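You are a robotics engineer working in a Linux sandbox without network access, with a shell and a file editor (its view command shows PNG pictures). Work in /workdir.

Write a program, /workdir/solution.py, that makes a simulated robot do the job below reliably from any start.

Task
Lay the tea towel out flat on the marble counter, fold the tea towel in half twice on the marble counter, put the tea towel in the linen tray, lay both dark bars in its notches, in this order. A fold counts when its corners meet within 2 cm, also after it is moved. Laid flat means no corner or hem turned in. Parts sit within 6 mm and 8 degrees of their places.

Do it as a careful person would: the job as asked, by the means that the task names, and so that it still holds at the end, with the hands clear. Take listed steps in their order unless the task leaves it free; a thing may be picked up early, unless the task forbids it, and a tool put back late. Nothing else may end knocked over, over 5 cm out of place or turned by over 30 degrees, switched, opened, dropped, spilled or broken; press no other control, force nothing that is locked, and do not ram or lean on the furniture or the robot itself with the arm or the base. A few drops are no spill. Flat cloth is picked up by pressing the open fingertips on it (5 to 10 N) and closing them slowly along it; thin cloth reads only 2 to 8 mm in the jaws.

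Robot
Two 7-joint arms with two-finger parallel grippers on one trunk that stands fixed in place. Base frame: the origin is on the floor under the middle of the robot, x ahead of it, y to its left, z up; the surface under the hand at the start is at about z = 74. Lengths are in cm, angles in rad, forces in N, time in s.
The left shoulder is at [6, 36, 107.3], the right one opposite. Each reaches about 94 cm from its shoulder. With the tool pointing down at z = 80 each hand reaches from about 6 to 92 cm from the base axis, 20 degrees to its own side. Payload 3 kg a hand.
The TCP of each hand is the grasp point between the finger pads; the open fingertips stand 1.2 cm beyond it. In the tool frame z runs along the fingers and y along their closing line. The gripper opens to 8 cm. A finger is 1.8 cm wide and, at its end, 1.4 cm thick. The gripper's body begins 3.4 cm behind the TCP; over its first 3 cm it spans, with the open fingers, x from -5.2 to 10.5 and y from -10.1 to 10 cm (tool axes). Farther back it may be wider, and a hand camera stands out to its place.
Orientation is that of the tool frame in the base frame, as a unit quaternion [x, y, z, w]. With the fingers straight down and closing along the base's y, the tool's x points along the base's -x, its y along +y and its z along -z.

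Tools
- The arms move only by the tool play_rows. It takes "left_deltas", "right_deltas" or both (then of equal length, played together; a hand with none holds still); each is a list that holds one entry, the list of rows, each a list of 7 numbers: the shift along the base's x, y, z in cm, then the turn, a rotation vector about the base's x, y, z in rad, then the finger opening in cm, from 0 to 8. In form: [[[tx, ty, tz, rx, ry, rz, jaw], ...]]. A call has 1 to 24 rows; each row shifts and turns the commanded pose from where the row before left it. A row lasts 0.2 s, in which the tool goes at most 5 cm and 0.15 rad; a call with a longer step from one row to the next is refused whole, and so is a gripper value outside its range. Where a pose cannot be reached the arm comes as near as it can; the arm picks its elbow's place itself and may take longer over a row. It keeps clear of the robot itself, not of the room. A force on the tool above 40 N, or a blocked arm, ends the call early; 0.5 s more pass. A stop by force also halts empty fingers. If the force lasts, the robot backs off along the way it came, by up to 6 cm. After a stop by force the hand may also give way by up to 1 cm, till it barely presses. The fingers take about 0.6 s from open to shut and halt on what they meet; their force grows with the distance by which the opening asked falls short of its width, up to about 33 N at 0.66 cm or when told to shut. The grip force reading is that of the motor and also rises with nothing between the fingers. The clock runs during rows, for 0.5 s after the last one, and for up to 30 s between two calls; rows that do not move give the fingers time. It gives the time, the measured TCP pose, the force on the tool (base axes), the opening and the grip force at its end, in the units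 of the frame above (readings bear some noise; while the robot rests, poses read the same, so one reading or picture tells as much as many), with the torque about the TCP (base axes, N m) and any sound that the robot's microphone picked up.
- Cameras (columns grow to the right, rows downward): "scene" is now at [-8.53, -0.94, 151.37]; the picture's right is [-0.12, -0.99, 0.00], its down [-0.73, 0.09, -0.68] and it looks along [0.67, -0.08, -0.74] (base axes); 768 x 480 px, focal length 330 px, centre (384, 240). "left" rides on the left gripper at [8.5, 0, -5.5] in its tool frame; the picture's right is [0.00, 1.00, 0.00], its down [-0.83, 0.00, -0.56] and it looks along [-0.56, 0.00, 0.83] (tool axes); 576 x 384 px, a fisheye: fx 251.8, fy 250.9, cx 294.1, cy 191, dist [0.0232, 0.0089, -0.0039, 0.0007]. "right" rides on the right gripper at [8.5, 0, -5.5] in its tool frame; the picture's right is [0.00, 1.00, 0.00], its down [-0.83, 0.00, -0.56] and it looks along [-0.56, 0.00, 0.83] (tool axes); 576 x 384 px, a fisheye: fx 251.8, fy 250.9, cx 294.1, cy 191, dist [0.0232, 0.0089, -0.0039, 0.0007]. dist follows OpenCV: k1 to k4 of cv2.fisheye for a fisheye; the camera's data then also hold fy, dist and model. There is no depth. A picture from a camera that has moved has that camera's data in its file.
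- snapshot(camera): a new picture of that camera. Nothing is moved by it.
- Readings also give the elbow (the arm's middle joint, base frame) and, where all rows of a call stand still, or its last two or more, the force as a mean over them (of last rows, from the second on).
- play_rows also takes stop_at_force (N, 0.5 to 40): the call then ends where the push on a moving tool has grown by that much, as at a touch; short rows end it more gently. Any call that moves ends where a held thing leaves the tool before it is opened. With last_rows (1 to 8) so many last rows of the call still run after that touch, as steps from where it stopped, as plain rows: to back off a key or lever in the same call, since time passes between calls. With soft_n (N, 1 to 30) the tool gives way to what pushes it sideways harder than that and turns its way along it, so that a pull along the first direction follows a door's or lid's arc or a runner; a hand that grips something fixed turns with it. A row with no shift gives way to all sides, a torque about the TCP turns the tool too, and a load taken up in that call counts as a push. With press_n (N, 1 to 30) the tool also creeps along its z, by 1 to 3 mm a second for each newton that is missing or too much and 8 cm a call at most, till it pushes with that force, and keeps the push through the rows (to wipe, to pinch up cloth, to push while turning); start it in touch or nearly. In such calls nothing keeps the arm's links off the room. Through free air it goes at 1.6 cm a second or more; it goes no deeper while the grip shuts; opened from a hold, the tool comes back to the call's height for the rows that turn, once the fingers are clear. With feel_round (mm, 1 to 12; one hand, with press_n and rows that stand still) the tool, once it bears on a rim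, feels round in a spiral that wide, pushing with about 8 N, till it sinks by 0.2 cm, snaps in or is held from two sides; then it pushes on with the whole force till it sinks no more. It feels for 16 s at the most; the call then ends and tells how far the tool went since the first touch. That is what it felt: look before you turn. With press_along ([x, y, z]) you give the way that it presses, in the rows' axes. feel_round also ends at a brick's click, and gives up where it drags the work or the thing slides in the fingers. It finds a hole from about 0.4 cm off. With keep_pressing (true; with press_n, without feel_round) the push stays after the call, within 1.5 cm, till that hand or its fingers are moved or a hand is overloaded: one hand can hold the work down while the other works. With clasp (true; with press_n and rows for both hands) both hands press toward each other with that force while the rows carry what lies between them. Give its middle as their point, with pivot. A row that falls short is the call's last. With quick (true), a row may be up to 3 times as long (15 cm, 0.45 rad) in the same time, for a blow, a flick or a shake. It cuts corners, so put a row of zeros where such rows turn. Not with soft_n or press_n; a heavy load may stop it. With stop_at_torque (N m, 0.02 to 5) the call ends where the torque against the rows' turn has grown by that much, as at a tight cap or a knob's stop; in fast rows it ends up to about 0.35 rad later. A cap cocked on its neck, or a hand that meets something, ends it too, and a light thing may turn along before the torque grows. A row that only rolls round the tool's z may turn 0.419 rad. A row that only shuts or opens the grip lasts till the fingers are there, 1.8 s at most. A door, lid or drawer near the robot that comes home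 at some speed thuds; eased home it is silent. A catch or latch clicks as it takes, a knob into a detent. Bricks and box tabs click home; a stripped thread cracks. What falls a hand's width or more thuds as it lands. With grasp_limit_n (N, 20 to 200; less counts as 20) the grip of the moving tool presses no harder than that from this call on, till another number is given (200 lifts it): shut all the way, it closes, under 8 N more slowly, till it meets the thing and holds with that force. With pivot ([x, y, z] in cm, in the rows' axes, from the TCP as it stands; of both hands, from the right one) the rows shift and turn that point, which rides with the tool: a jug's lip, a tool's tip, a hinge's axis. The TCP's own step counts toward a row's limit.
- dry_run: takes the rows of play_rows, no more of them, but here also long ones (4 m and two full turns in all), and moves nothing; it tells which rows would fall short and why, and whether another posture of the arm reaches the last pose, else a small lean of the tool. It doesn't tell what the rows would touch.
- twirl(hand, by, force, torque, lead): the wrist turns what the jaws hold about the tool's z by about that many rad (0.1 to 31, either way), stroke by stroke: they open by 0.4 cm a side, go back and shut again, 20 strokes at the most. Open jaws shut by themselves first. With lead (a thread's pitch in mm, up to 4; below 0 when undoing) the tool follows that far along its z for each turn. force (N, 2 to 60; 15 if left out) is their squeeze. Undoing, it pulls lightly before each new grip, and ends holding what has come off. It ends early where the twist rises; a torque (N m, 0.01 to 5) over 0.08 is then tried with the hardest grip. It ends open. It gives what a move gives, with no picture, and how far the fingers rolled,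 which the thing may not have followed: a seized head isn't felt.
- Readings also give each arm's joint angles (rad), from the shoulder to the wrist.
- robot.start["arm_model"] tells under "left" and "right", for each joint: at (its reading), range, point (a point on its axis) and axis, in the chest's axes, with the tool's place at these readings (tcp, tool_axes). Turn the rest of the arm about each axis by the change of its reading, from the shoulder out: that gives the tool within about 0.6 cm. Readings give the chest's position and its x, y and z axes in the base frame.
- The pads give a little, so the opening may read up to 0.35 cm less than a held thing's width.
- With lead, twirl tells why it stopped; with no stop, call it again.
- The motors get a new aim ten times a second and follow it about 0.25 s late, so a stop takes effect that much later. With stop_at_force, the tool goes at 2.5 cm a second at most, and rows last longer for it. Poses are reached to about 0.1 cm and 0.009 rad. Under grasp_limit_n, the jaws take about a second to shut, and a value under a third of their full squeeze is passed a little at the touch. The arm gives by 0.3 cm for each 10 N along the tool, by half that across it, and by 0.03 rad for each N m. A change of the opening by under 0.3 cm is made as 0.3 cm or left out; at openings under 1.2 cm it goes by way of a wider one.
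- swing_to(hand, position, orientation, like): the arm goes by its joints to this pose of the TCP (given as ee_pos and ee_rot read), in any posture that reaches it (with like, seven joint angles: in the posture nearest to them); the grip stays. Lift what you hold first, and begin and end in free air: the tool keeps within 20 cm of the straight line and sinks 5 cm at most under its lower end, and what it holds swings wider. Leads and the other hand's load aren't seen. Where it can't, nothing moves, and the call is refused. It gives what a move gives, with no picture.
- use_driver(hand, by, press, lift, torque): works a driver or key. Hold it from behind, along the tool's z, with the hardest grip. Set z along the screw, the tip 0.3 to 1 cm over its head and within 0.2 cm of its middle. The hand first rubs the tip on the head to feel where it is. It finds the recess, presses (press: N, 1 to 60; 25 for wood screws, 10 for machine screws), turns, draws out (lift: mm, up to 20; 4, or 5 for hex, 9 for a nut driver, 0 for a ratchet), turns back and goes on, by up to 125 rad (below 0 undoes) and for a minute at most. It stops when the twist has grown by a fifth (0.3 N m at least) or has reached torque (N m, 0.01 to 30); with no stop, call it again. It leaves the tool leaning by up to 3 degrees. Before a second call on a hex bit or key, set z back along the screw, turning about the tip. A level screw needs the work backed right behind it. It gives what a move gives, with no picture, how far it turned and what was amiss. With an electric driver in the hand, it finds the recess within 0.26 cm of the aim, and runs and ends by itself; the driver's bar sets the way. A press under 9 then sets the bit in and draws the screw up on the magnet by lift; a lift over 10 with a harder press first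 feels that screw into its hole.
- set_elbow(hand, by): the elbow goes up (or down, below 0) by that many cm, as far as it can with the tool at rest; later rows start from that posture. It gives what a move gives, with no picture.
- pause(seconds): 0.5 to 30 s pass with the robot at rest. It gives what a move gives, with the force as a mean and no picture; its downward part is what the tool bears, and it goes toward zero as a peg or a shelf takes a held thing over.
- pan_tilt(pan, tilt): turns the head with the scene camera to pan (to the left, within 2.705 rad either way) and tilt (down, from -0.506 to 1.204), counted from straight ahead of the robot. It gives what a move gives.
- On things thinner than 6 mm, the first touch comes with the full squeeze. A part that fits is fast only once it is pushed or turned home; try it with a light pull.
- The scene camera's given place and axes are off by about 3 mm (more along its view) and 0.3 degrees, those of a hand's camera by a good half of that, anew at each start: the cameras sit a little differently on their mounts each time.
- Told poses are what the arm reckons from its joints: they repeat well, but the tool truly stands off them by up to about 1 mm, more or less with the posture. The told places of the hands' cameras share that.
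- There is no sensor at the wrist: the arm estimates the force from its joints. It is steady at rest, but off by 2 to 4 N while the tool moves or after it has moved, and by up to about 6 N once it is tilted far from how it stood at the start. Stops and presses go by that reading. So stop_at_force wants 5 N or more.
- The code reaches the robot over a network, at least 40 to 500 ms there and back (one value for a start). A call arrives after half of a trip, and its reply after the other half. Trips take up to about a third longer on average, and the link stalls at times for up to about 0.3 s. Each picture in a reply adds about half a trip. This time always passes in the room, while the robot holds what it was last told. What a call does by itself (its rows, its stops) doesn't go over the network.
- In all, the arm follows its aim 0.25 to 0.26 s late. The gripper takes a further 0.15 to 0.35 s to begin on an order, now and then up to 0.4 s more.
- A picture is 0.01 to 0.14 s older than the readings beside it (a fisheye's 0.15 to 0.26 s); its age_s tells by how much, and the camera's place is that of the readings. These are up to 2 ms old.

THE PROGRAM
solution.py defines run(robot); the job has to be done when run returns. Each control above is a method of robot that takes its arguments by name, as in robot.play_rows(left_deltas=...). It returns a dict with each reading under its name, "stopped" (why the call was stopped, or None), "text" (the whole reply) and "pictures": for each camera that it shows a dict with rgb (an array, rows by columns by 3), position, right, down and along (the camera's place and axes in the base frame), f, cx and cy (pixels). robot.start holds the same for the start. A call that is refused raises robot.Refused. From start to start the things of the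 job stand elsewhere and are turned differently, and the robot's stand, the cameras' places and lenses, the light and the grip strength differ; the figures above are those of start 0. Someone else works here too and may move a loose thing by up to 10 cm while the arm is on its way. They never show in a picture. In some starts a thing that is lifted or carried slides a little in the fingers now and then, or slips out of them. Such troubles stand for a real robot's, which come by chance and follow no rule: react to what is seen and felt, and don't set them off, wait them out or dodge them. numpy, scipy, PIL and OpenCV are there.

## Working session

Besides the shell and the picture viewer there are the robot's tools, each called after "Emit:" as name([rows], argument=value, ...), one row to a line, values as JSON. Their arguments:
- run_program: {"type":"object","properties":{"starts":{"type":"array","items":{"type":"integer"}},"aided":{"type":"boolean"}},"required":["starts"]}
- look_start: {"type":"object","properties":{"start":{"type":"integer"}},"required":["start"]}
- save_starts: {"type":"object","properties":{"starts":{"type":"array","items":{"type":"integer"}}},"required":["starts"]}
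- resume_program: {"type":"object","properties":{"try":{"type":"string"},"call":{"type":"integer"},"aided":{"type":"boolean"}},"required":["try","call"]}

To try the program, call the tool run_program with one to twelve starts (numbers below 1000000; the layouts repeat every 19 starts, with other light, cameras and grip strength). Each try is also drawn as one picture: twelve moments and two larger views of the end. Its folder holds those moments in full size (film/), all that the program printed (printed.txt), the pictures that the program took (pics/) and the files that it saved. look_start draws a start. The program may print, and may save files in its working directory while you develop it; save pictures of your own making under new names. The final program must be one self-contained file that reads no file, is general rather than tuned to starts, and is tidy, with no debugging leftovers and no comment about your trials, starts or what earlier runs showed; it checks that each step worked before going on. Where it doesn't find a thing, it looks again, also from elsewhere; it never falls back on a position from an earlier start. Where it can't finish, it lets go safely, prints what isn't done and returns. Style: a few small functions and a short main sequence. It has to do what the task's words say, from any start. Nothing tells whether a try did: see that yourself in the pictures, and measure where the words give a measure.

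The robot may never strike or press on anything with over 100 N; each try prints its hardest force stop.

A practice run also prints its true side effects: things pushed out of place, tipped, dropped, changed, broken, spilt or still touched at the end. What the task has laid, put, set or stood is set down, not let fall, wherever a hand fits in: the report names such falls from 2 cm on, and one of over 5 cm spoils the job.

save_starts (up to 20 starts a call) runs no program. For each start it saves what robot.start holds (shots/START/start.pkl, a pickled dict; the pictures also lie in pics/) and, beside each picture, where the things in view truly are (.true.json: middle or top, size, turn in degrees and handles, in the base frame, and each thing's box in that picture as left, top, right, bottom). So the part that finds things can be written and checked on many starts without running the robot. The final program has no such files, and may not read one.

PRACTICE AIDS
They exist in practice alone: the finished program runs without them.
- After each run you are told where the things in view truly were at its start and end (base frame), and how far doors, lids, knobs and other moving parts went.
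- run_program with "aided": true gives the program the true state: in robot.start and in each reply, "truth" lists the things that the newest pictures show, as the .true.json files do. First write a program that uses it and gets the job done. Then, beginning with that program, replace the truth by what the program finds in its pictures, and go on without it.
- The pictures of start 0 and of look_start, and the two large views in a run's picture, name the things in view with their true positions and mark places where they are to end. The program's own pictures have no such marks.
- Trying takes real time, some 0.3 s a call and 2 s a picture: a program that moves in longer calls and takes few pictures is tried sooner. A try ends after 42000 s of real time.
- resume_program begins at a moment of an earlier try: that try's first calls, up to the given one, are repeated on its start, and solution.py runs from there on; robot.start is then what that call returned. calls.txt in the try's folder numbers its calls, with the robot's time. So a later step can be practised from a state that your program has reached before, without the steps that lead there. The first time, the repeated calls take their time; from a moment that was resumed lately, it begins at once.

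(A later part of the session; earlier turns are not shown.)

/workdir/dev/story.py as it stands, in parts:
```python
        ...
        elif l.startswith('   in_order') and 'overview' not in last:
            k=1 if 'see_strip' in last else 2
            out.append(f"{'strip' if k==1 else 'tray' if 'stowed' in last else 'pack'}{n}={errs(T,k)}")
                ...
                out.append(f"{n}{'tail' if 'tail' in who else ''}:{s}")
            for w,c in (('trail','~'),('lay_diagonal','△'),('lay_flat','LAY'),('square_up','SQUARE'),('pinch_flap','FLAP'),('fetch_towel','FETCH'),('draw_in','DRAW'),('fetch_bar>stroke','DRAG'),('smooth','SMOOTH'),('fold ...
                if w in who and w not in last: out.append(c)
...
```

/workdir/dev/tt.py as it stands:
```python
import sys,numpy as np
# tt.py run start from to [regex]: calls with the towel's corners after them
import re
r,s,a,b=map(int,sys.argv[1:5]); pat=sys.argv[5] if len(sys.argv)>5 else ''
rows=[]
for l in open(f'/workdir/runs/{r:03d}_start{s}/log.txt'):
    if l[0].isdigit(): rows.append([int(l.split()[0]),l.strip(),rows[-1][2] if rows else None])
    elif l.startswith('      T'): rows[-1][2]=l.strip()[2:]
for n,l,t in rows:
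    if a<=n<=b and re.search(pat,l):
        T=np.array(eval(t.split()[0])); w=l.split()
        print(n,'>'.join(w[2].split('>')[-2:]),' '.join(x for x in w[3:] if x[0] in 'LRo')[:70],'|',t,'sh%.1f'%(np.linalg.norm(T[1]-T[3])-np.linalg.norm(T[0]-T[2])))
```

Emit:
run_program(starts=[120,121,122,123,124,125,126,127,128,129,130,134], aided=true)

```text
start 120: the program ran to its end; ended at 217 s after 96 calls; force stops 3, the hardest at 53 N; side effects: none; picture: runs/056_start120/film.png
truly, at the start (base frame, cm): tea towel middle [59.9, 17.5, 75.9], its own corners [[44.7, 15.0, 74.1], [59.5, 10.9, 74.2], [68.0, 27.4, 74.1], [58.7, 15.3, 80.3]], 20% lying open; marble counter top [70.0, -14.0, 74.0], turned 90.0 degrees; linen tray top [68.5, -52.0, 74.8], turned -90.0 degrees; dark bar middle [44.4, -49.2, 74.8], turned -87.0 degrees; dark bar middle [49.7, -51.8, 74.8], turned -95.0 degrees; linen tray middle [68.5, -52.0, 76.3], turned -90.0 degrees; grounds drawer middle [51.4, -77.8, 76.3], turned -90.0 degrees
truly, at the end (base frame, cm): tea towel middle [45.9, 8.1, 74.0], its own corners [[39.7, 31.0, 74.7], [39.1, -13.1, 72.1], [38.8, -13.9, 71.4], [38.9, 29.9, 73.6]], 45% lying open; marble counter top [70.0, -14.0, 74.0], turned 90.0 degrees; linen tray top [68.5, -52.0, 74.8], turned -90.0 degrees; dark bar middle [44.4, -49.2, 74.8], turned -87.0 degrees; dark bar middle [49.7, -51.8, 74.8], turned -95.0 degrees; wing nut middle [50.0, 42.5, 75.2], turned -120.0 degrees; thick washer middle [61.5, 43.5, 74.4], turned -90.0 degrees; wing nut middle [54.5, 49.5, 75.2], turned -70.0 degrees; pusher block middle [69.0, 42.5, 75.8], turned -90.0 degrees; thick washer middle [62.5, 50.0, 74.4], turned -90.0 degrees; follower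 disc middle [73.0, 50.0, 75.8], turned -90.0 degrees; press bar middle [48.5, 65.0, 74.9], turned -88.0 degrees
truly, parts that move: blue mailer left front ear turns from 90 (shut) to 0 (open) degrees: -0 at the start, -0 to -0 on the way, -0 at the end

start 121: the program ran to its end; ended at 186 s after 85 calls; force stops 0; side effects: none; picture: runs/056_start121/film.png
truly, at the start (base frame, cm): tea towel middle [57.1, 19.9, 76.0], its own corners [[41.4, 24.2, 74.1], [53.5, 14.0, 74.1], [69.8, 21.6, 74.1], [62.9, 31.0, 74.1]], 24% lying open; marble counter top [60.0, -14.0, 74.0], turned 90.0 degrees; linen tray top [58.5, -52.0, 74.8], turned -90.0 degrees; dark bar middle [34.4, -50.7, 74.8], turned -100.0 degrees; dark bar middle [40.2, -51.5, 74.8], turned -90.0 degrees; mailer leaflet middle [78.5, -10.1, 88.7], turned -98.0 degrees; linen tray middle [58.5, -52.0, 76.3], turned -90.0 degrees
truly, at the end (base frame, cm): tea towel middle [35.7, 8.2, 73.9], its own corners [[29.1, 31.0, 71.8], [28.0, -13.2, 73.2], [28.3, -14.7, 72.2], [29.3, 30.2, 71.9]], 46% lying open; marble counter top [60.0, -14.0, 74.0], turned 90.0 degrees; linen tray top [58.5, -52.0, 74.8], turned -90.0 degrees; dark bar middle [34.4, -50.7, 74.8], turned -100.0 degrees; dark bar middle [40.2, -51.5, 74.8], turned -90.0 degrees; wing nut middle [40.0, 42.5, 75.2], turned -120.0 degrees; thick washer middle [51.5, 43.5, 74.4], turned -90.0 degrees; wing nut middle [44.5, 49.5, 75.2], turned -70.0 degrees; pusher block middle [59.0, 42.5, 75.8], turned -90.0 degrees; thick washer middle [52.5, 50.0, 74.4], turned -90.0 degrees; linen tray middle [58.5, -52.0, 76.3], turned -90.0 degrees; follower disc middle [63.0, 50.0, 75.8], turned -90.0 degrees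; press bar middle [38.5, 65.0, 74.9], turned -88.0 degrees
truly, parts that move: blue mailer left front ear turns from 90 (shut) to 0 (open) degrees: -0 at the start, -0 to -0 on the way, -0 at the end; blue mailer front wall turns from 90 (shut) to 0 (open) degrees: 0 at the start, 0 to 0 on the way, 0 at the end

start 122: the program ran to its end; ended at 377 s after 145 calls; force stops 0; side effects: none; picture: runs/056_start122/film.png
truly, at the start (base frame, cm): tea towel middle [64.1, 29.6, 76.4], its own corners [[49.0, 34.7, 74.1], [59.4, 24.3, 74.2], [76.2, 32.4, 74.1], [62.6, 24.4, 78.0]], 20% lying open; marble counter top [69.9, -4.0, 74.0], turned 90.0 degrees; linen tray top [68.5, -42.0, 74.8], turned -90.0 degrees; dark bar middle [44.0, -40.4, 74.8], turned -94.0 degrees; dark bar middle [50.0, -38.5, 74.8], turned -91.0 degrees; linen tray middle [68.5, -42.0, 76.3], turned -90.0 degrees; mailer leaflet middle [83.2, 5.1, 88.7], turned -91.0 degrees
truly, at the end (base frame, cm): tea towel middle [49.8, 3.1, 74.4], its own corners [[37.5, -5.9, 73.3], [41.1, -4.6, 74.1], [39.5, -3.3, 74.0], [37.8, -3.9, 71.6]], 28% lying open; marble counter top [69.9, -4.0, 74.0], turned 90.0 degrees; linen tray top [68.5, -42.0, 74.8], turned -90.0 degrees; dark bar middle [44.0, -40.4, 74.8], turned -94.0 degrees; dark bar middle [50.0, -38.5, 74.8], turned -91.0 degrees; wing nut middle [50.0, 52.5, 75.2], turned -120.0 degrees; thick washer middle [61.5, 53.5, 74.4], turned -90.0 degrees; wing nut middle [54.5, 59.5, 75.2], turned -70.0 degrees; linen tray middle [68.5, -42.0, 76.3], turned -90.0 degrees; pusher block middle [69.0, 52.5, 75.8], turned -90.0 degrees; thick washer middle [62.5, 60.0, 74.4], turned -90.0 degrees; follower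 disc middle [73.0, 60.0, 75.8], turned -90.0 degrees
truly, parts that move: blue mailer left inner wall turns from 90 (shut) to 0 (open) degrees: -0 at the start, -0 to -0 on the way, -0 at the end; blue mailer left outer wall turns from 90 (shut) to 0 (open) degrees: -0 at the start, -0 to -0 on the way, -0 at the end; blue mailer left front ear turns from 90 (shut) to 0 (open) degrees: -0 at the start, -0 to -0 on the way, -0 at the end; blue mailer front wall turns from 90 (shut) to 0 (open) degrees: 0 at the start, 0 to 0 on the way, 0 at the end

start 123: the program ran to its end; ended at 359 s after 154 calls; force stops 1, the hardest at 48 N; side effects: none; picture: runs/056_start123/film.png
truly, at the start (base frame, cm): tea towel middle [51.8, 35.2, 76.2], its own corners [[35.4, 32.4, 74.1], [49.0, 28.6, 74.1], [62.5, 42.7, 74.1], [57.4, 38.5, 77.5]], 21% lying open; marble counter top [64.9, 1.0, 74.0], turned 90.0 degrees; linen tray top [63.5, -37.0, 74.8], turned -90.0 degrees; dark bar middle [39.1, -29.6, 74.8], turned -92.0 degrees; dark bar middle [45.3, -44.2, 74.8], turned -96.0 degrees; linen tray middle [63.5, -37.0, 76.3], turned -90.0 degrees; mailer leaflet middle [77.1, 3.1, 88.7], turned -77.0 degrees; hopper lid middle [70.5, -58.3, 74.7], turned -90.0 degrees; copper hopper middle [60.5, -62.8, 76.3], turned -90.0 degrees; wing nut middle [45.0, 57.5, 75.2], turned -120.0 degrees
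truly, at the end (base frame, cm): tea towel middle [44.0, 9.4, 74.5], its own corners [[34.6, 2.0, 69.8], [36.1, 0.7, 74.1], [40.3, -1.5, 74.1], [33.2, 1.6, 70.5]], 24% lying open; marble counter top [64.9, 1.0, 74.0], turned 90.0 degrees; linen tray top [63.5, -37.0, 74.8], turned -90.0 degrees; dark bar middle [39.1, -29.6, 74.8], turned -92.0 degrees; dark bar middle [45.3, -44.2, 74.8], turned -96.0 degrees; wing nut middle [45.0, 57.5, 75.2], turned -120.0 degrees; thick washer middle [56.5, 58.5, 74.4], turned -90.0 degrees; wing nut middle [49.5, 64.5, 75.2], turned -70.0 degrees; linen tray middle [63.5, -37.0, 76.3], turned -90.0 degrees; pusher block middle [64.0, 57.5, 75.8], turned -90.0 degrees; thick washer middle [57.5, 65.0, 74.4], turned -90.0 degrees; follower disc middle [68.0, 65.0, 75.8], turned -90.0 degrees
truly, parts that move: blue mailer front wall turns from 90 (shut) to 0 (open) degrees: 0 at the start, 0 to 0 on the way, 0 at the end; blue mailer right front ear turns from 90 (shut) to 0 (open) degrees: -0 at the start, -0 to -0 on the way, -0 at the end; blue mailer right outer wall turns from 90 (shut) to 0 (open) degrees: -0 at the start, -0 to -0 on the way, -0 at the end; blue mailer right inner wall turns from 90 (shut) to 0 (open) degrees: -0 at the start, -0 to -0 on the way, -0 at the end

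start 124: the program ran to its end; ended at 278 s after 114 calls; force stops 0; side effects: none; picture: runs/056_start124/film.png
truly, at the start (base frame, cm): tea towel middle [63.6, 40.9, 75.9], its own corners [[47.8, 39.8, 74.1], [59.6, 34.5, 74.1], [73.6, 47.7, 74.1], [64.0, 47.9, 74.3]], 23% lying open; marble counter top [74.9, 1.0, 74.0], turned 90.0 degrees; linen tray top [73.5, -37.0, 74.8], turned -90.0 degrees; dark bar middle [47.9, -31.1, 74.8], turned -93.0 degrees; dark bar middle [55.3, -25.5, 74.8], turned 82.0 degrees; mailer leaflet middle [92.6, 14.0, 88.7], turned -85.0 degrees; linen tray middle [73.5, -37.0, 76.3], turned -90.0 degrees; pusher block middle [74.0, 57.5, 75.8], turned -90.0 degrees; wing nut middle [55.0, 57.5, 75.2], turned -120.0 degrees; thick washer middle [66.5, 58.5, 74.4], turned -90.0 degrees
truly, at the end (base frame, cm): tea towel middle [55.2, 7.6, 74.4], its own corners [[42.1, -0.4, 73.0], [47.7, -1.0, 74.5], [44.9, 1.2, 74.1], [42.6, 0.9, 72.0]], 27% lying open; marble counter top [74.9, 1.0, 74.0], turned 90.0 degrees; linen tray top [73.5, -37.0, 74.8], turned -90.0 degrees; dark bar middle [47.9, -31.1, 74.8], turned -93.0 degrees; dark bar middle [55.3, -25.5, 74.8], turned 82.0 degrees; wing nut middle [55.0, 57.5, 75.2], turned -120.0 degrees; thick washer middle [66.5, 58.5, 74.4], turned -90.0 degrees; linen tray middle [73.5, -37.0, 76.3], turned -90.0 degrees; wing nut middle [59.5, 64.5, 75.2], turned -70.0 degrees; pusher block middle [74.0, 57.5, 75.8], turned -90.0 degrees; thick washer middle [67.5, 65.0, 74.4], turned -90.0 degrees; follower disc middle [78.0, 65.0, 75.8], turned -90.0 degrees
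truly, parts that move: blue mailer front wall turns from 90 (shut) to 0 (open) degrees: 0 at the start, 0 to 0 on the way, 0 at the end; blue mailer right front ear turns from 90 (shut) to 0 (open) degrees: -0 at the start, -0 to -0 on the way, -0 at the end; blue mailer right outer wall turns from 90 (shut) to 0 (open) degrees: -0 at the start, -0 to -0 on the way, -0 at the end; blue mailer right inner wall turns from 90 (shut) to 0 (open) degrees: -0 at the start, -0 to -0 on the way, -0 at the end

start 125: the program ran to its end; ended at 248 s after 114 calls; force stops 0; side effects: none; picture: runs/056_start125/film.png
truly, at the start (base frame, cm): tea towel middle [64.5, 23.9, 76.0], its own corners [[48.5, 22.6, 74.1], [63.2, 17.3, 74.1], [74.0, 31.6, 74.1], [65.2, 24.5, 80.3]], 22% lying open; marble counter top [70.0, -14.0, 74.0], turned 90.0 degrees; linen tray top [68.5, -52.0, 74.8], turned -90.0 degrees; dark bar middle [44.5, -38.0, 74.8], turned 82.0 degrees; dark bar middle [49.6, -50.7, 74.8], turned -90.0 degrees; linen tray middle [68.5, -52.0, 76.3], turned -90.0 degrees; mailer leaflet middle [93.7, -24.3, 88.7], turned -90.0 degrees
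truly, at the end (base frame, cm): tea towel middle [50.5, -0.2, 74.4], its own corners [[37.1, -7.4, 72.9], [45.1, -10.3, 75.0], [43.0, -10.3, 74.3], [39.5, -8.0, 71.2]], 27% lying open; marble counter top [70.0, -14.0, 74.0], turned 90.0 degrees; linen tray top [68.5, -52.0, 74.8], turned -90.0 degrees; dark bar middle [44.5, -38.0, 74.8], turned 82.0 degrees; dark bar middle [49.6, -50.7, 74.8], turned -90.0 degrees; wing nut middle [50.0, 42.5, 75.2], turned -120.0 degrees; thick washer middle [61.5, 43.5, 74.4], turned -90.0 degrees; wing nut middle [54.5, 49.5, 75.2], turned -70.0 degrees; pusher block middle [69.0, 42.5, 75.8], turned -90.0 degrees; thick washer middle [62.5, 50.0, 74.4], turned -90.0 degrees; linen tray middle [68.5, -52.0, 76.3], turned -90.0 degrees; follower disc middle [73.0, 50.0, 75.8], turned -90.0 degrees; press bar middle [48.5, 65.0, 74.9], turned -88.0 degrees
truly, parts that move: blue mailer left front ear turns from 90 (shut) to 0 (open) degrees: -0 at the start, -0 to -0 on the way, -0 at the end; blue mailer front wall turns from 90 (shut) to 0 (open) degrees: 0 at the start, 0 to 0 on the way, 0 at the end; blue mailer right front ear turns from 90 (shut) to 0 (open) degrees: -0 at the start, -0 to -0 on the way, -0 at the end; blue mailer right outer wall turns from 90 (shut) to 0 (open) degrees: -0 at the start, -0 to -0 on the way, -0 at the end

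start 126: the program ran to its end; ended at 299 s after 120 calls; force stops 0; side effects: none; picture: runs/056_start126/film.png
truly, at the start (base frame, cm): tea towel middle [59.9, 36.0, 76.1], its own corners [[44.1, 34.7, 74.1], [58.9, 29.5, 74.1], [69.5, 43.6, 74.1], [64.8, 41.6, 75.9]], 23% lying open; marble counter top [69.9, 1.0, 74.0], turned 90.0 degrees; linen tray top [68.5, -37.0, 74.8], turned -90.0 degrees; dark bar middle [44.8, -37.4, 74.8], turned -93.0 degrees; dark bar middle [51.1, -37.2, 74.8], turned -95.0 degrees; linen tray middle [68.5, -37.0, 76.3], turned -90.0 degrees; mailer leaflet middle [89.1, 0.5, 88.7], turned -80.0 degrees
truly, at the end (base frame, cm): tea towel middle [69.4, -37.1, 75.3], its own corners [[57.7, -44.7, 76.1], [59.9, -45.8, 75.7], [58.1, -44.5, 74.9], [57.4, -43.6, 74.9]], 26% lying open; marble counter top [69.9, 1.0, 74.0], turned 90.0 degrees; linen tray top [68.5, -37.0, 74.8], turned -90.0 degrees; dark bar middle [44.8, -37.4, 74.8], turned -93.0 degrees; dark bar middle [51.1, -37.2, 74.8], turned -95.0 degrees; linen tray middle [68.5, -37.0, 76.3], turned -90.0 degrees; wing nut middle [50.0, 57.5, 75.2], turned -120.0 degrees; hopper lid middle [75.5, -58.3, 74.7], turned -90.0 degrees; copper hopper middle [65.5, -62.8, 76.3], turned -90.0 degrees; thick washer middle [61.5, 58.5, 74.4], turned -90.0 degrees; wing nut middle [54.5, 64.5, 75.2], turned -70.0 degrees; pusher block middle [69.0, 57.5, 75.8], turned -90.0 degrees; grounds drawer middle [51.4, -62.8, 76.3], turned -90.0 degrees; thick washer middle [62.5, 65.0, 74.4], turned -90.0 degrees; ring burr middle [74.5, -68.3, 75.1], turned -20.0 degrees; follower disc middle [73.0, 65.0, 75.8], turned -90.0 degrees
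truly, parts that move: blue mailer front wall turns from 90 (shut) to 0 (open) degrees: 0 at the start, 0 to 0 on the way, 0 at the end; blue mailer right front ear turns from 90 (shut) to 0 (open) degrees: -0 at the start, -0 to -0 on the way, -0 at the end

start 127: the program ran to its end; ended at 280 s after 116 calls; force stops 0; side effects: none; picture: runs/056_start127/film.png
truly, at the start (base frame, cm): tea towel middle [67.9, 36.0, 76.0], its own corners [[52.7, 33.6, 74.1], [67.1, 29.3, 74.1], [78.0, 43.3, 74.1], [72.1, 41.9, 76.0]], 21% lying open; marble counter top [79.9, 1.0, 74.0], turned 90.0 degrees; linen tray top [78.5, -37.0, 74.8], turned -90.0 degrees; dark bar middle [55.4, -30.2, 74.8], turned -90.0 degrees; dark bar middle [60.0, -37.9, 74.8], turned -91.0 degrees; linen tray middle [78.5, -37.0, 76.3], turned -90.0 degrees
truly, at the end (base frame, cm): tea towel middle [59.8, 7.8, 74.4], its own corners [[47.5, -0.2, 71.9], [52.6, -1.0, 74.5], [50.1, 0.4, 74.1], [48.8, 0.2, 70.8]], 26% lying open; marble counter top [79.9, 1.0, 74.0], turned 90.0 degrees; linen tray top [78.5, -37.0, 74.8], turned -90.0 degrees; dark bar middle [55.4, -30.2, 74.8], turned -90.0 degrees; dark bar middle [60.0, -37.9, 74.8], turned -91.0 degrees; wing nut middle [60.0, 57.5, 75.2], turned -120.0 degrees; thick washer middle [71.5, 58.5, 74.4], turned -90.0 degrees; linen tray middle [78.5, -37.0, 76.3], turned -90.0 degrees; wing nut middle [64.5, 64.5, 75.2], turned -70.0 degrees; pusher block middle [79.0, 57.5, 75.8], turned -90.0 degrees; thick washer middle [72.5, 65.0, 74.4], turned -90.0 degrees; follower disc middle [83.0, 65.0, 75.8], turned -90.0 degrees
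truly, parts that move: blue mailer left front ear turns from 90 (shut) to 0 (open) degrees: -0 at the start, -0 to -0 on the way, -0 at the end; blue mailer front wall turns from 90 (shut) to 0 (open) degrees: 0 at the start, 0 to 0 on the way, 0 at the end

start 128: the program ran to its end; ended at 241 s after 111 calls; force stops 0; side effects: none; picture: runs/056_start128/film.png
truly, at the start (base frame, cm): tea towel middle [61.7, 39.9, 75.9], its own corners [[45.5, 37.3, 74.1], [60.0, 33.6, 74.1], [71.1, 49.2, 74.1], [65.2, 47.1, 75.0]], 23% lying open; marble counter top [74.9, 6.0, 74.0], turned 90.0 degrees; linen tray top [73.5, -32.0, 74.8], turned -90.0 degrees; dark bar middle [50.5, -26.5, 74.8], turned -93.0 degrees; dark bar middle [54.5, -30.7, 74.8], turned -90.0 degrees; linen tray middle [73.5, -32.0, 76.3], turned -90.0 degrees; mailer leaflet middle [89.5, 16.7, 88.7], turned -84.0 degrees
truly, at the end (base frame, cm): tea towel middle [55.6, 11.0, 74.5], its own corners [[42.3, 4.2, 71.6], [50.3, 1.0, 74.9], [48.1, 2.0, 74.8], [43.5, 4.8, 70.8]], 28% lying open; marble counter top [74.9, 6.0, 74.0], turned 90.0 degrees; linen tray top [73.5, -32.0, 74.8], turned -90.0 degrees; dark bar middle [50.5, -26.5, 74.8], turned -93.0 degrees; dark bar middle [54.5, -30.7, 74.8], turned -90.0 degrees; wing nut middle [55.0, 62.5, 75.2], turned -120.0 degrees; linen tray middle [73.5, -32.0, 76.3], turned -90.0 degrees; thick washer middle [66.5, 63.5, 74.4], turned -90.0 degrees; wing nut middle [59.5, 69.5, 75.2], turned -70.0 degrees; pusher block middle [74.0, 62.5, 75.8], turned -90.0 degrees; thick washer middle [67.5, 70.0, 74.4], turned -90.0 degrees; follower disc middle [78.0, 70.0, 75.8], turned -90.0 degrees; grounds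 drawer middle [56.4, -57.8, 76.3], turned -90.0 degrees
truly, parts that move: blue mailer left inner wall turns from 90 (shut) to 0 (open) degrees: -0 at the start, -0 to -0 on the way, -0 at the end; blue mailer left wall top turns from 90 (shut) to 0 (open) degrees: -0 at the start, -0 to -0 on the way, -0 at the end; blue mailer left outer wall turns from 90 (shut) to 0 (open) degrees: -0 at the start, -0 to -0 on the way, -0 at the end; blue mailer left front ear turns from 90 (shut) to 0 (open) degrees: -0 at the start, -0 to -0 on the way, -0 at the end; blue mailer front wall turns from 90 (shut) to 0 (open) degrees: 0 at the start, 0 to 0 on the way, 0 at the end

start 129: the program ran to its end; ended at 502 s after 219 calls; force stops 0; side effects: none; picture: runs/056_start129/film.png
truly, at the start (base frame, cm): tea towel middle [73.4, 42.6, 76.2], its own corners [[57.6, 40.1, 74.1], [70.2, 35.9, 74.1], [83.6, 50.1, 74.1], [77.6, 47.2, 78.1]], 21% lying open; marble counter top [79.9, 6.0, 74.0], turned 90.0 degrees; linen tray top [78.5, -32.0, 74.8], turned -90.0 degrees; dark bar middle [55.4, -19.7, 74.8], turned -96.0 degrees; dark bar middle [61.2, -32.0, 74.8], turned -91.0 degrees
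truly, at the end (base frame, cm): tea towel middle [60.3, 11.4, 74.5], its own corners [[48.0, 4.3, 71.0], [53.7, 1.3, 74.7], [52.7, 1.6, 74.5], [48.2, 5.8, 70.5]], 28% lying open; marble counter top [79.9, 6.0, 74.0], turned 90.0 degrees; linen tray top [78.5, -32.0, 74.8], turned -90.0 degrees; dark bar middle [55.4, -19.7, 74.8], turned -96.0 degrees; dark bar middle [61.2, -32.0, 74.8], turned -91.0 degrees; wing nut middle [60.0, 62.5, 75.2], turned -120.0 degrees; linen tray middle [78.5, -32.0, 76.3], turned -90.0 degrees; thick washer middle [71.5, 63.5, 74.4], turned -90.0 degrees; wing nut middle [64.5, 69.5, 75.2], turned -70.0 degrees; pusher block middle [79.0, 62.5, 75.8], turned -90.0 degrees; thick washer middle [72.5, 70.0, 74.4], turned -90.0 degrees; follower disc middle [83.0, 70.0, 75.8], turned -90.0 degrees; grounds drawer middle [61.4, -57.8, 76.3], turned -90.0 degrees
truly, parts that move: blue mailer left inner wall turns from 90 (shut) to 0 (open) degrees: -0 at the start, -0 to -0 on the way, -0 at the end; blue mailer left wall top turns from 90 (shut) to 0 (open) degrees: -0 at the start, -0 to -0 on the way, -0 at the end; blue mailer left outer wall turns from 90 (shut) to 0 (open) degrees: -0 at the start, -0 to -0 on the way, -0 at the end; blue mailer left front ear turns from 90 (shut) to 0 (open) degrees: -0 at the start, -0 to -0 on the way, -0 at the end; blue mailer front wall turns from 90 (shut) to 0 (open) degrees: 0 at the start, 0 to 0 on the way, 0 at the end; blue mailer right front ear turns from 90 (shut) to 0 (open) degrees: -0 at the start, -0 to -0 on the way, -0 at the end; blue mailer right outer wall turns from 90 (shut) to 0 (open) degrees: -0 at the start, -0 to -0 on the way, -0 at the end

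start 130: the program ran to its end; ended at 251 s after 114 calls; force stops 0; side effects: none; picture: runs/056_start130/film.png
truly, at the start (base frame, cm): tea towel middle [75.2, 31.8, 76.0], its own corners [[59.0, 34.9, 74.1], [70.8, 25.8, 74.1], [86.5, 35.0, 74.1], [82.3, 37.4, 74.1]], 23% lying open; marble counter top [75.0, -4.0, 74.0], turned 90.0 degrees; linen tray top [73.5, -42.0, 74.8], turned -90.0 degrees; dark bar middle [48.3, -41.6, 74.8], turned -94.0 degrees; dark bar middle [54.2, -33.8, 74.8], turned -98.0 degrees; mailer leaflet middle [89.1, -5.5, 88.7], turned -107.0 degrees; linen tray middle [73.5, -42.0, 76.3], turned -90.0 degrees; pusher block middle [74.0, 52.5, 75.8], turned -90.0 degrees; thick washer middle [66.5, 53.5, 74.4], turned -90.0 degrees; wing nut middle [55.0, 52.5, 75.2], turned -120.0 degrees
truly, at the end (base frame, cm): tea towel middle [55.0, 3.3, 74.4], its own corners [[42.5, -4.8, 71.7], [47.9, -5.2, 74.6], [44.8, -3.2, 74.1], [43.3, -3.5, 70.8]], 27% lying open; marble counter top [75.0, -4.0, 74.0], turned 90.0 degrees; linen tray top [73.5, -42.0, 74.8], turned -90.0 degrees; dark bar middle [48.3, -41.6, 74.8], turned -94.0 degrees; dark bar middle [54.2, -33.8, 74.8], turned -98.0 degrees; wing nut middle [55.0, 52.5, 75.2], turned -120.0 degrees; thick washer middle [66.5, 53.5, 74.4], turned -90.0 degrees; wing nut middle [59.5, 59.5, 75.2], turned -70.0 degrees; linen tray middle [73.5, -42.0, 76.3], turned -90.0 degrees; pusher block middle [74.0, 52.5, 75.8], turned -90.0 degrees; thick washer middle [67.5, 60.0, 74.4], turned -90.0 degrees; follower disc middle [78.0, 60.0, 75.8], turned -90.0 degrees
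truly, parts that move: blue mailer left inner wall turns from 90 (shut) to 0 (open) degrees: -0 at the start, -0 to -0 on the way, -0 at the end; blue mailer left outer wall turns from 90 (shut) to 0 (open) degrees: -0 at the start, -0 to -0 on the way, -0 at the end; blue mailer left front ear turns from 90 (shut) to 0 (open) degrees: -0 at the start, -0 to -0 on the way, -0 at the end; blue mailer front wall turns from 90 (shut) to 0 (open) degrees: -0 at the start, -0 to -0 on the way, -0 at the end; blue mailer right outer wall turns from 90 (shut) to 0 (open) degrees: -0 at the start, -0 to -0 on the way, -0 at the end; blue mailer right front ear turns from 90 (shut) to 0 (open) degrees: -0 at the start, -0 to -0 on the way, -0 at the end

start 134: the program ran to its end; ended at 320 s after 127 calls; force stops 0; side effects: none; picture: runs/056_start134/film.png
truly, at the start (base frame, cm): tea towel middle [62.6, 39.8, 76.1], its own corners [[47.0, 38.2, 74.1], [60.8, 33.1, 74.1], [70.7, 48.0, 74.1], [62.8, 39.2, 79.0]], 21% lying open; marble counter top [64.9, 1.0, 74.0], turned 90.0 degrees; linen tray top [63.5, -37.0, 74.8], turned -90.0 degrees; dark bar middle [41.1, -30.3, 74.8], turned -88.0 degrees; dark bar middle [45.9, -35.5, 74.8], turned -91.0 degrees; mailer leaflet middle [78.6, 12.9, 88.7], turned -93.0 degrees; linen tray middle [63.5, -37.0, 76.3], turned -90.0 degrees
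truly, at the end (base frame, cm): tea towel middle [45.1, 8.6, 74.3], its own corners [[32.7, 0.7, 71.1], [38.3, 0.1, 74.1], [35.9, 0.8, 74.1], [33.8, 1.4, 70.5]], 26% lying open; marble counter top [64.9, 1.0, 74.0], turned 90.0 degrees; linen tray top [63.5, -37.0, 74.8], turned -90.0 degrees; dark bar middle [41.1, -30.3, 74.8], turned -88.0 degrees; dark bar middle [45.9, -35.5, 74.8], turned -91.0 degrees; wing nut middle [45.0, 57.5, 75.2], turned -120.0 degrees; thick washer middle [56.5, 58.5, 74.4], turned -90.0 degrees; wing nut middle [49.5, 64.5, 75.2], turned -70.0 degrees; linen tray middle [63.5, -37.0, 76.3], turned -90.0 degrees; pusher block middle [64.0, 57.5, 75.8], turned -90.0 degrees; thick washer middle [57.5, 65.0, 74.4], turned -90.0 degrees; follower disc middle [68.0, 65.0, 75.8], turned -90.0 degrees
truly, parts that move: blue mailer left inner wall turns from 90 (shut) to 0 (open) degrees: -0 at the start, -0 to -0 on the way, -0 at the end; blue mailer left outer wall turns from 90 (shut) to 0 (open) degrees: -0 at the start, -0 to -0 on the way, -0 at the end; blue mailer left front ear turns from 90 (shut) to 0 (open) degrees: -0 at the start, -0 to -0 on the way, -0 at the end; blue mailer front wall turns from 90 (shut) to 0 (open) degrees: 0 at the start, 0 to 0 on the way, 0 at the end
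```

```bash
cd /workdir; for d in runs/056_*; do mkdir -p keep/$(basename $d); cp -r $d/pics keep/$(basename $d)/; done; sed -i "s/('fold_end','F2'),('take_end','CLAMP')/('fold_again','F2'),('put_in_tray','STOW')/; s/k=1 if 'see_strip' in last else 2/k=1 if 'fold_once' in last or 'fold_again>slide' in last else 2/" dev/story.py; python dev/story.py 56 40 | sed 's/{towel is not folded and in the tray, and}//'; python dev/tt.py 56 124 80 104; python dev/packv.py 5 10 'fold_again>see_folded' 56
```

```text
s120 [217] 19:Lc0(1,0.0) 23:Lc0(1,0.2) ~ 33tail:Rc2(1,0.71) △ 47:Rc1(2,0.24) LAY U0.79@58(0.99) F1 63:L0.37R0.2 strip72=1.7,1.1 F2 strip80=2.1,1.2 !83: the force on the tool 89:L0.48 !90: the force on the tool {stopped in row 2 (right hand): the force} !94: the force on the tool 
s121 [186] 19:Lc0(1,0.23) ~ 29tail:Rc2(2,0.57) △ 43:Rc1(1,0.34) LAY U0.55@54(0.99) F1 59:L0.23R0.23 strip68=1.0,2.0 F2 strip76=1.0,1.9 {grip missed a layer} 
s122 [377] 19:Lc0(2,0.67) ~ 29tail:Rc2(3,0.7) △ 43:Rc1(1,0.33) LAY U5.15@54(0.92) SMOOTH U1.72@67(0.95) 74:Lc0(2,0.0)Rc1(0,0.55) 78:Lc0(1,0.37) LAY U0.53@89(0.99) F1 94:L0.33R0.41 strip103=0.8,1.6 F2 strip111=0.8,1.8 120:L0.44 pack130=4.8 STOW pack138=4.2 {right hand did not get where it was sent} 
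s123 [359] DRAW 24:Lc0(2,0.29) !24: the force on the tool ~ 34tail:Rc2(1,0.22) △ 54:Lc3(0,0.47) ~ 64tail:Rc1(2,0.54) △ 78:Rc2(1,0.5) LAY U1.44@89(0.94) SMOOTH U0.47@102(0.97) F1 107:L0.22R0.58 strip116=0.9,0.4 F2 strip124=1.8,0.5 133:L0.9 pack143=10.5 STOW pack151=8.5 {towel is out of shape} 
s124 [277] 19:Lc0(2,0.48) ~ 29tail:Rc2(2,0.26) △ 43:Rc1(2,0.26) LAY U0.65@54(0.97) F1 59:L0.45R0.61 strip68=0.9,0.7 F2 strip76=1.0,0.6 85:L0.61 pack95=6.5 STOW pack103=6.2 {grip missed a layer} 
s125 [248] 19:Lc0(1,0.22) ~ 29tail:Rc2(3,0.22) △ 43:Rc1(2,0.25) LAY U0.87@54(0.98) F1 59:L0.34R0.44 strip68=2.2,1.5 F2 strip76=2.4,1.4 85:L0.88 pack95=8.5 STOW pack103=8.8 {grip missed a layer} 
s126 [0] 19:Lc0(1,0.48) ~ 29tail:Rc2(2,0.82) △ 43:Rc1(2,0.24) LAY U0.97@54(0.98) F1 59:L0.31R0.44 strip68=1.3,0.6 F2 strip76=1.5,0.5 85:L0.82 pack95=3.7 STOW pack103=3.8 tray120=3.4
s127 [280] 19:Lc0(2,0.43) ~ 29tail:Rc2(2,0.59) △ 43:Rc1(2,0.3) LAY U0.69@56(0.98) F1 61:L0.23R0.49 strip70=1.0,0.7 F2 strip78=1.1,0.6 87:L0.63 pack97=6.4 STOW pack105=5.6 {grip missed a layer} 
s128 [241] DRAW 24:Lc0(2,0.44) ~ 34tail:Rc2(3,0.41) △ 48:Rc1(2,0.48) LAY U0.71@59(0.98) F1 64:L0.22R0.22 strip73=1.1,1.3 F2 strip81=1.1,1.4 90:L1.0 pack100=9.9 STOW pack108=9.2 {towel is out of shape} 
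s129 [502] 19:Lc0(2,0.24) ~ 29tail:Rc2(3,0.51) △ 43:Rc1(2,0.24) LAY U2.81@56(0.93) SMOOTH U5.13@69(0.89) 76:Lc0(2,0.24)Rc1(2,0.24) LAY U2.02@89(0.94) SMOOTH U4.19@102(0.89) 109:Lc0(2,0.24) ~ 119tail:Rc2(1,0.99) △ 133:Rc1(2,0.24) LAY U1.63@146(0.97) SMOOTH U0.74@159(0.99) F1 164:L0.2R0.24 strip173=0.7,0.5 F2 strip181=0.5,0.5 190:L0.61 pack200=8.8 STOW pack208=8.2 {grip missed a layer} 
s130 [251] 19:Lc0(2,0.25) ~ 29tail:Rc2(4,0.2) △ 43:Rc1(1,0.25) LAY U0.57@54(0.98) F1 59:L0.41R0.36 strip68=1.0,0.7 F2 strip76=1.0,0.6 85:L0.61 pack95=7.2 STOW pack103=6.5 {grip missed a layer} 
s134 [320] 19:Lc0(2,0.23) ~ 29tail:Rc2(0,0.47) △ 43:Rc1(1,0.47) LAY U1.45@54(0.97) SMOOTH U0.74@67(0.99) F1 72:L0.41R0.4 strip81=0.8,1.1 F2 strip89=0.8,1.3 !97: the held thing left t 98:L0.41 pack108=7.3 STOW pack116=6.3 {grip missed a layer} 
80 clamp>grip R[44.1,17.6,75.3] o0.26 | [[42.9,40.7,73.3],[43.2,-4.1,72.2],[43.5,-4.7,72.1],[43.4,39.9,73.3]] 0.5 76.0 sh-1.4
81 fold_again>move L[57.2,17.6,100.1] o1.47 | [[42.9,40.7,73.3],[43.2,-4.1,72.2],[43.5,-4.7,72.1],[43.4,39.9,73.3]] 0.5 76.0 sh-1.4
82 touch_down>move L[57.4,17.6,80.5] o4.77 | [[42.9,40.7,73.3],[43.2,-4.1,72.2],[43.5,-4.7,72.1],[43.4,39.9,73.3]] 0.5 76.0 sh-1.4
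83 touch_down>feel L[57.3,17.6,76.3] o4.77 | [[42.9,40.7,73.3],[43.2,-4.1,72.2],[43.5,-4.7,72.1],[43.4,39.9,73.3]] 0.5 76.0 sh-1.4
84 pinch>press L[57.4,17.5,75.4] o1.38 | [[44.4,40.0,74.3],[43.9,-3.7,73.4],[44.1,-4.2,73.4],[44.7,39.1,74.2]] 0.48 76.0 sh-1.4
85 pinch>grip L[57.4,17.4,75.4] o0.61 | [[45.0,40.0,74.3],[44.7,-3.8,74.3],[44.9,-4.3,74.1],[45.2,39.2,74.2]] 0.47 76.0 sh-1.3
86 fold_again>move L[55.9,14.7,100.5] o0.32 R[52.9,2.4,101.0] o0.29 | [[52.8,-2.9,81.8],[54.8,-2.0,82.5],[53.9,-1.2,80.9],[52.6,-2.0,81.0]] 0.08 102.1 sh0.4
87 fold_again>move L[54.3,15.0,100.5] o0.32 R[54.4,2.2,100.9] o0.29 | [[55.3,-3.0,81.6],[57.1,-1.4,82.3],[56.7,-0.8,80.8],[54.8,-2.1,80.8]] 0.08 102.0 sh0.1
88 lay_doubled>move L[41.6,15.0,99.0] o0.32 R[41.6,2.0,99.1] o0.29 | [[38.2,-2.9,79.5],[40.7,-1.4,80.8],[40.5,-0.7,79.3],[37.8,-1.7,78.9]] 0.09 100.3 sh0.3
89 lay_doubled>rest  | [[41.5,-3.0,79.6],[43.0,-1.1,80.5],[42.2,-0.7,79.1],[40.9,-1.8,78.9]] 0.08 100.3 sh0.3
90 lay_doubled>move L[70.9,14.9,77.6] o0.32 R[71.0,2.1,77.6] o0.29 | [[50.9,-2.7,74.3],[56.8,-2.2,74.4],[53.5,-0.5,74.1],[50.4,-1.3,74.1]] 0.26 79.3 sh3.1
91 fold_again L[70.9,15.0,77.6] o5.98 R[71.0,2.0,77.6] o2.98 | [[50.9,-2.7,74.3],[56.8,-2.2,74.4],[53.6,-0.5,74.1],[50.4,-1.3,74.1]] 0.27 78.0 sh3.0
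92 fold_again>move L[67.9,19.9,90.0] o5.98 R[67.9,-6.8,89.9] o2.98 | [[50.9,-2.7,74.3],[56.8,-2.2,74.4],[53.6,-0.5,74.1],[50.4,-1.3,74.1]] 0.28 76.6 sh3.0
93 fold_again>move R[55.4,-26.6,104.1] o2.98 | [[50.9,-2.7,74.3],[56.8,-2.2,74.4],[53.6,-0.5,74.1],[50.4,-1.3,74.1]] 0.28 76.6 sh3.0
94 view>move L[57.5,8.5,98.0] o1.47 | [[50.9,-2.7,74.3],[56.8,-2.2,74.4],[53.6,-0.5,74.1],[50.4,-1.3,74.1]] 0.28 76.6 sh3.0
95 see_cloth>look  | [[50.9,-2.7,74.3],[56.8,-2.2,74.4],[53.6,-0.5,74.1],[50.4,-1.3,74.1]] 0.28 76.6 sh3.0
96 stroke>move L[60.6,8.0,88.0] o8.0 | [[50.9,-2.7,74.3],[56.8,-2.2,74.4],[53.6,-0.5,74.1],[50.4,-1.3,74.1]] 0.28 76.6 sh3.0
97 touch_down>move L[60.5,8.0,80.6] o8.0 | [[50.9,-2.7,74.3],[56.8,-2.2,74.4],[53.6,-0.5,74.1],[50.4,-1.3,74.1]] 0.28 76.6 sh3.0
98 touch_down>feel L[60.7,8.0,76.0] o8.0 | [[50.9,-2.7,74.3],[56.8,-2.2,74.4],[53.6,-0.5,74.1],[50.4,-1.3,74.1]] 0.28 76.6 sh3.0
99 stroke>press L[53.2,8.4,75.5] o8.0 | [[42.1,-0.4,73.1],[47.7,-1.1,74.4],[44.9,1.3,74.1],[42.1,1.0,72.5]] 0.27 76.5 sh2.9
100 rise>move L[53.0,8.5,87.5] o8.0 | [[42.0,-0.4,73.2],[47.8,-1.1,74.4],[44.9,1.3,74.1],[42.3,0.9,72.3]] 0.27 76.5 sh2.7
101 slide_to_edge>move R[55.5,-26.5,104.0] o2.98 | [[42.0,-0.4,73.2],[47.8,-1.1,74.4],[44.9,1.3,74.1],[42.3,0.9,72.3]] 0.27 76.5 sh2.7
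102 view>move L[54.5,8.5,98.1] o1.54 | [[42.0,-0.4,73.2],[47.8,-1.1,74.4],[44.9,1.3,74.1],[42.3,0.9,72.3]] 0.27 76.5 sh2.7
103 see_cloth>look  | [[42.0,-0.4,73.2],[47.8,-1.1,74.4],[44.9,1.3,74.1],[42.3,0.9,72.3]] 0.27 76.5 sh2.7
104 see_tray>move R[56.5,-34.5,106.0] o8.0 | [[42.0,-0.4,73.2],[47.8,-1.1,74.4],[44.9,1.3,74.1],[42.3,0.9,72.3]] 0.27 76.5 sh2.7
```

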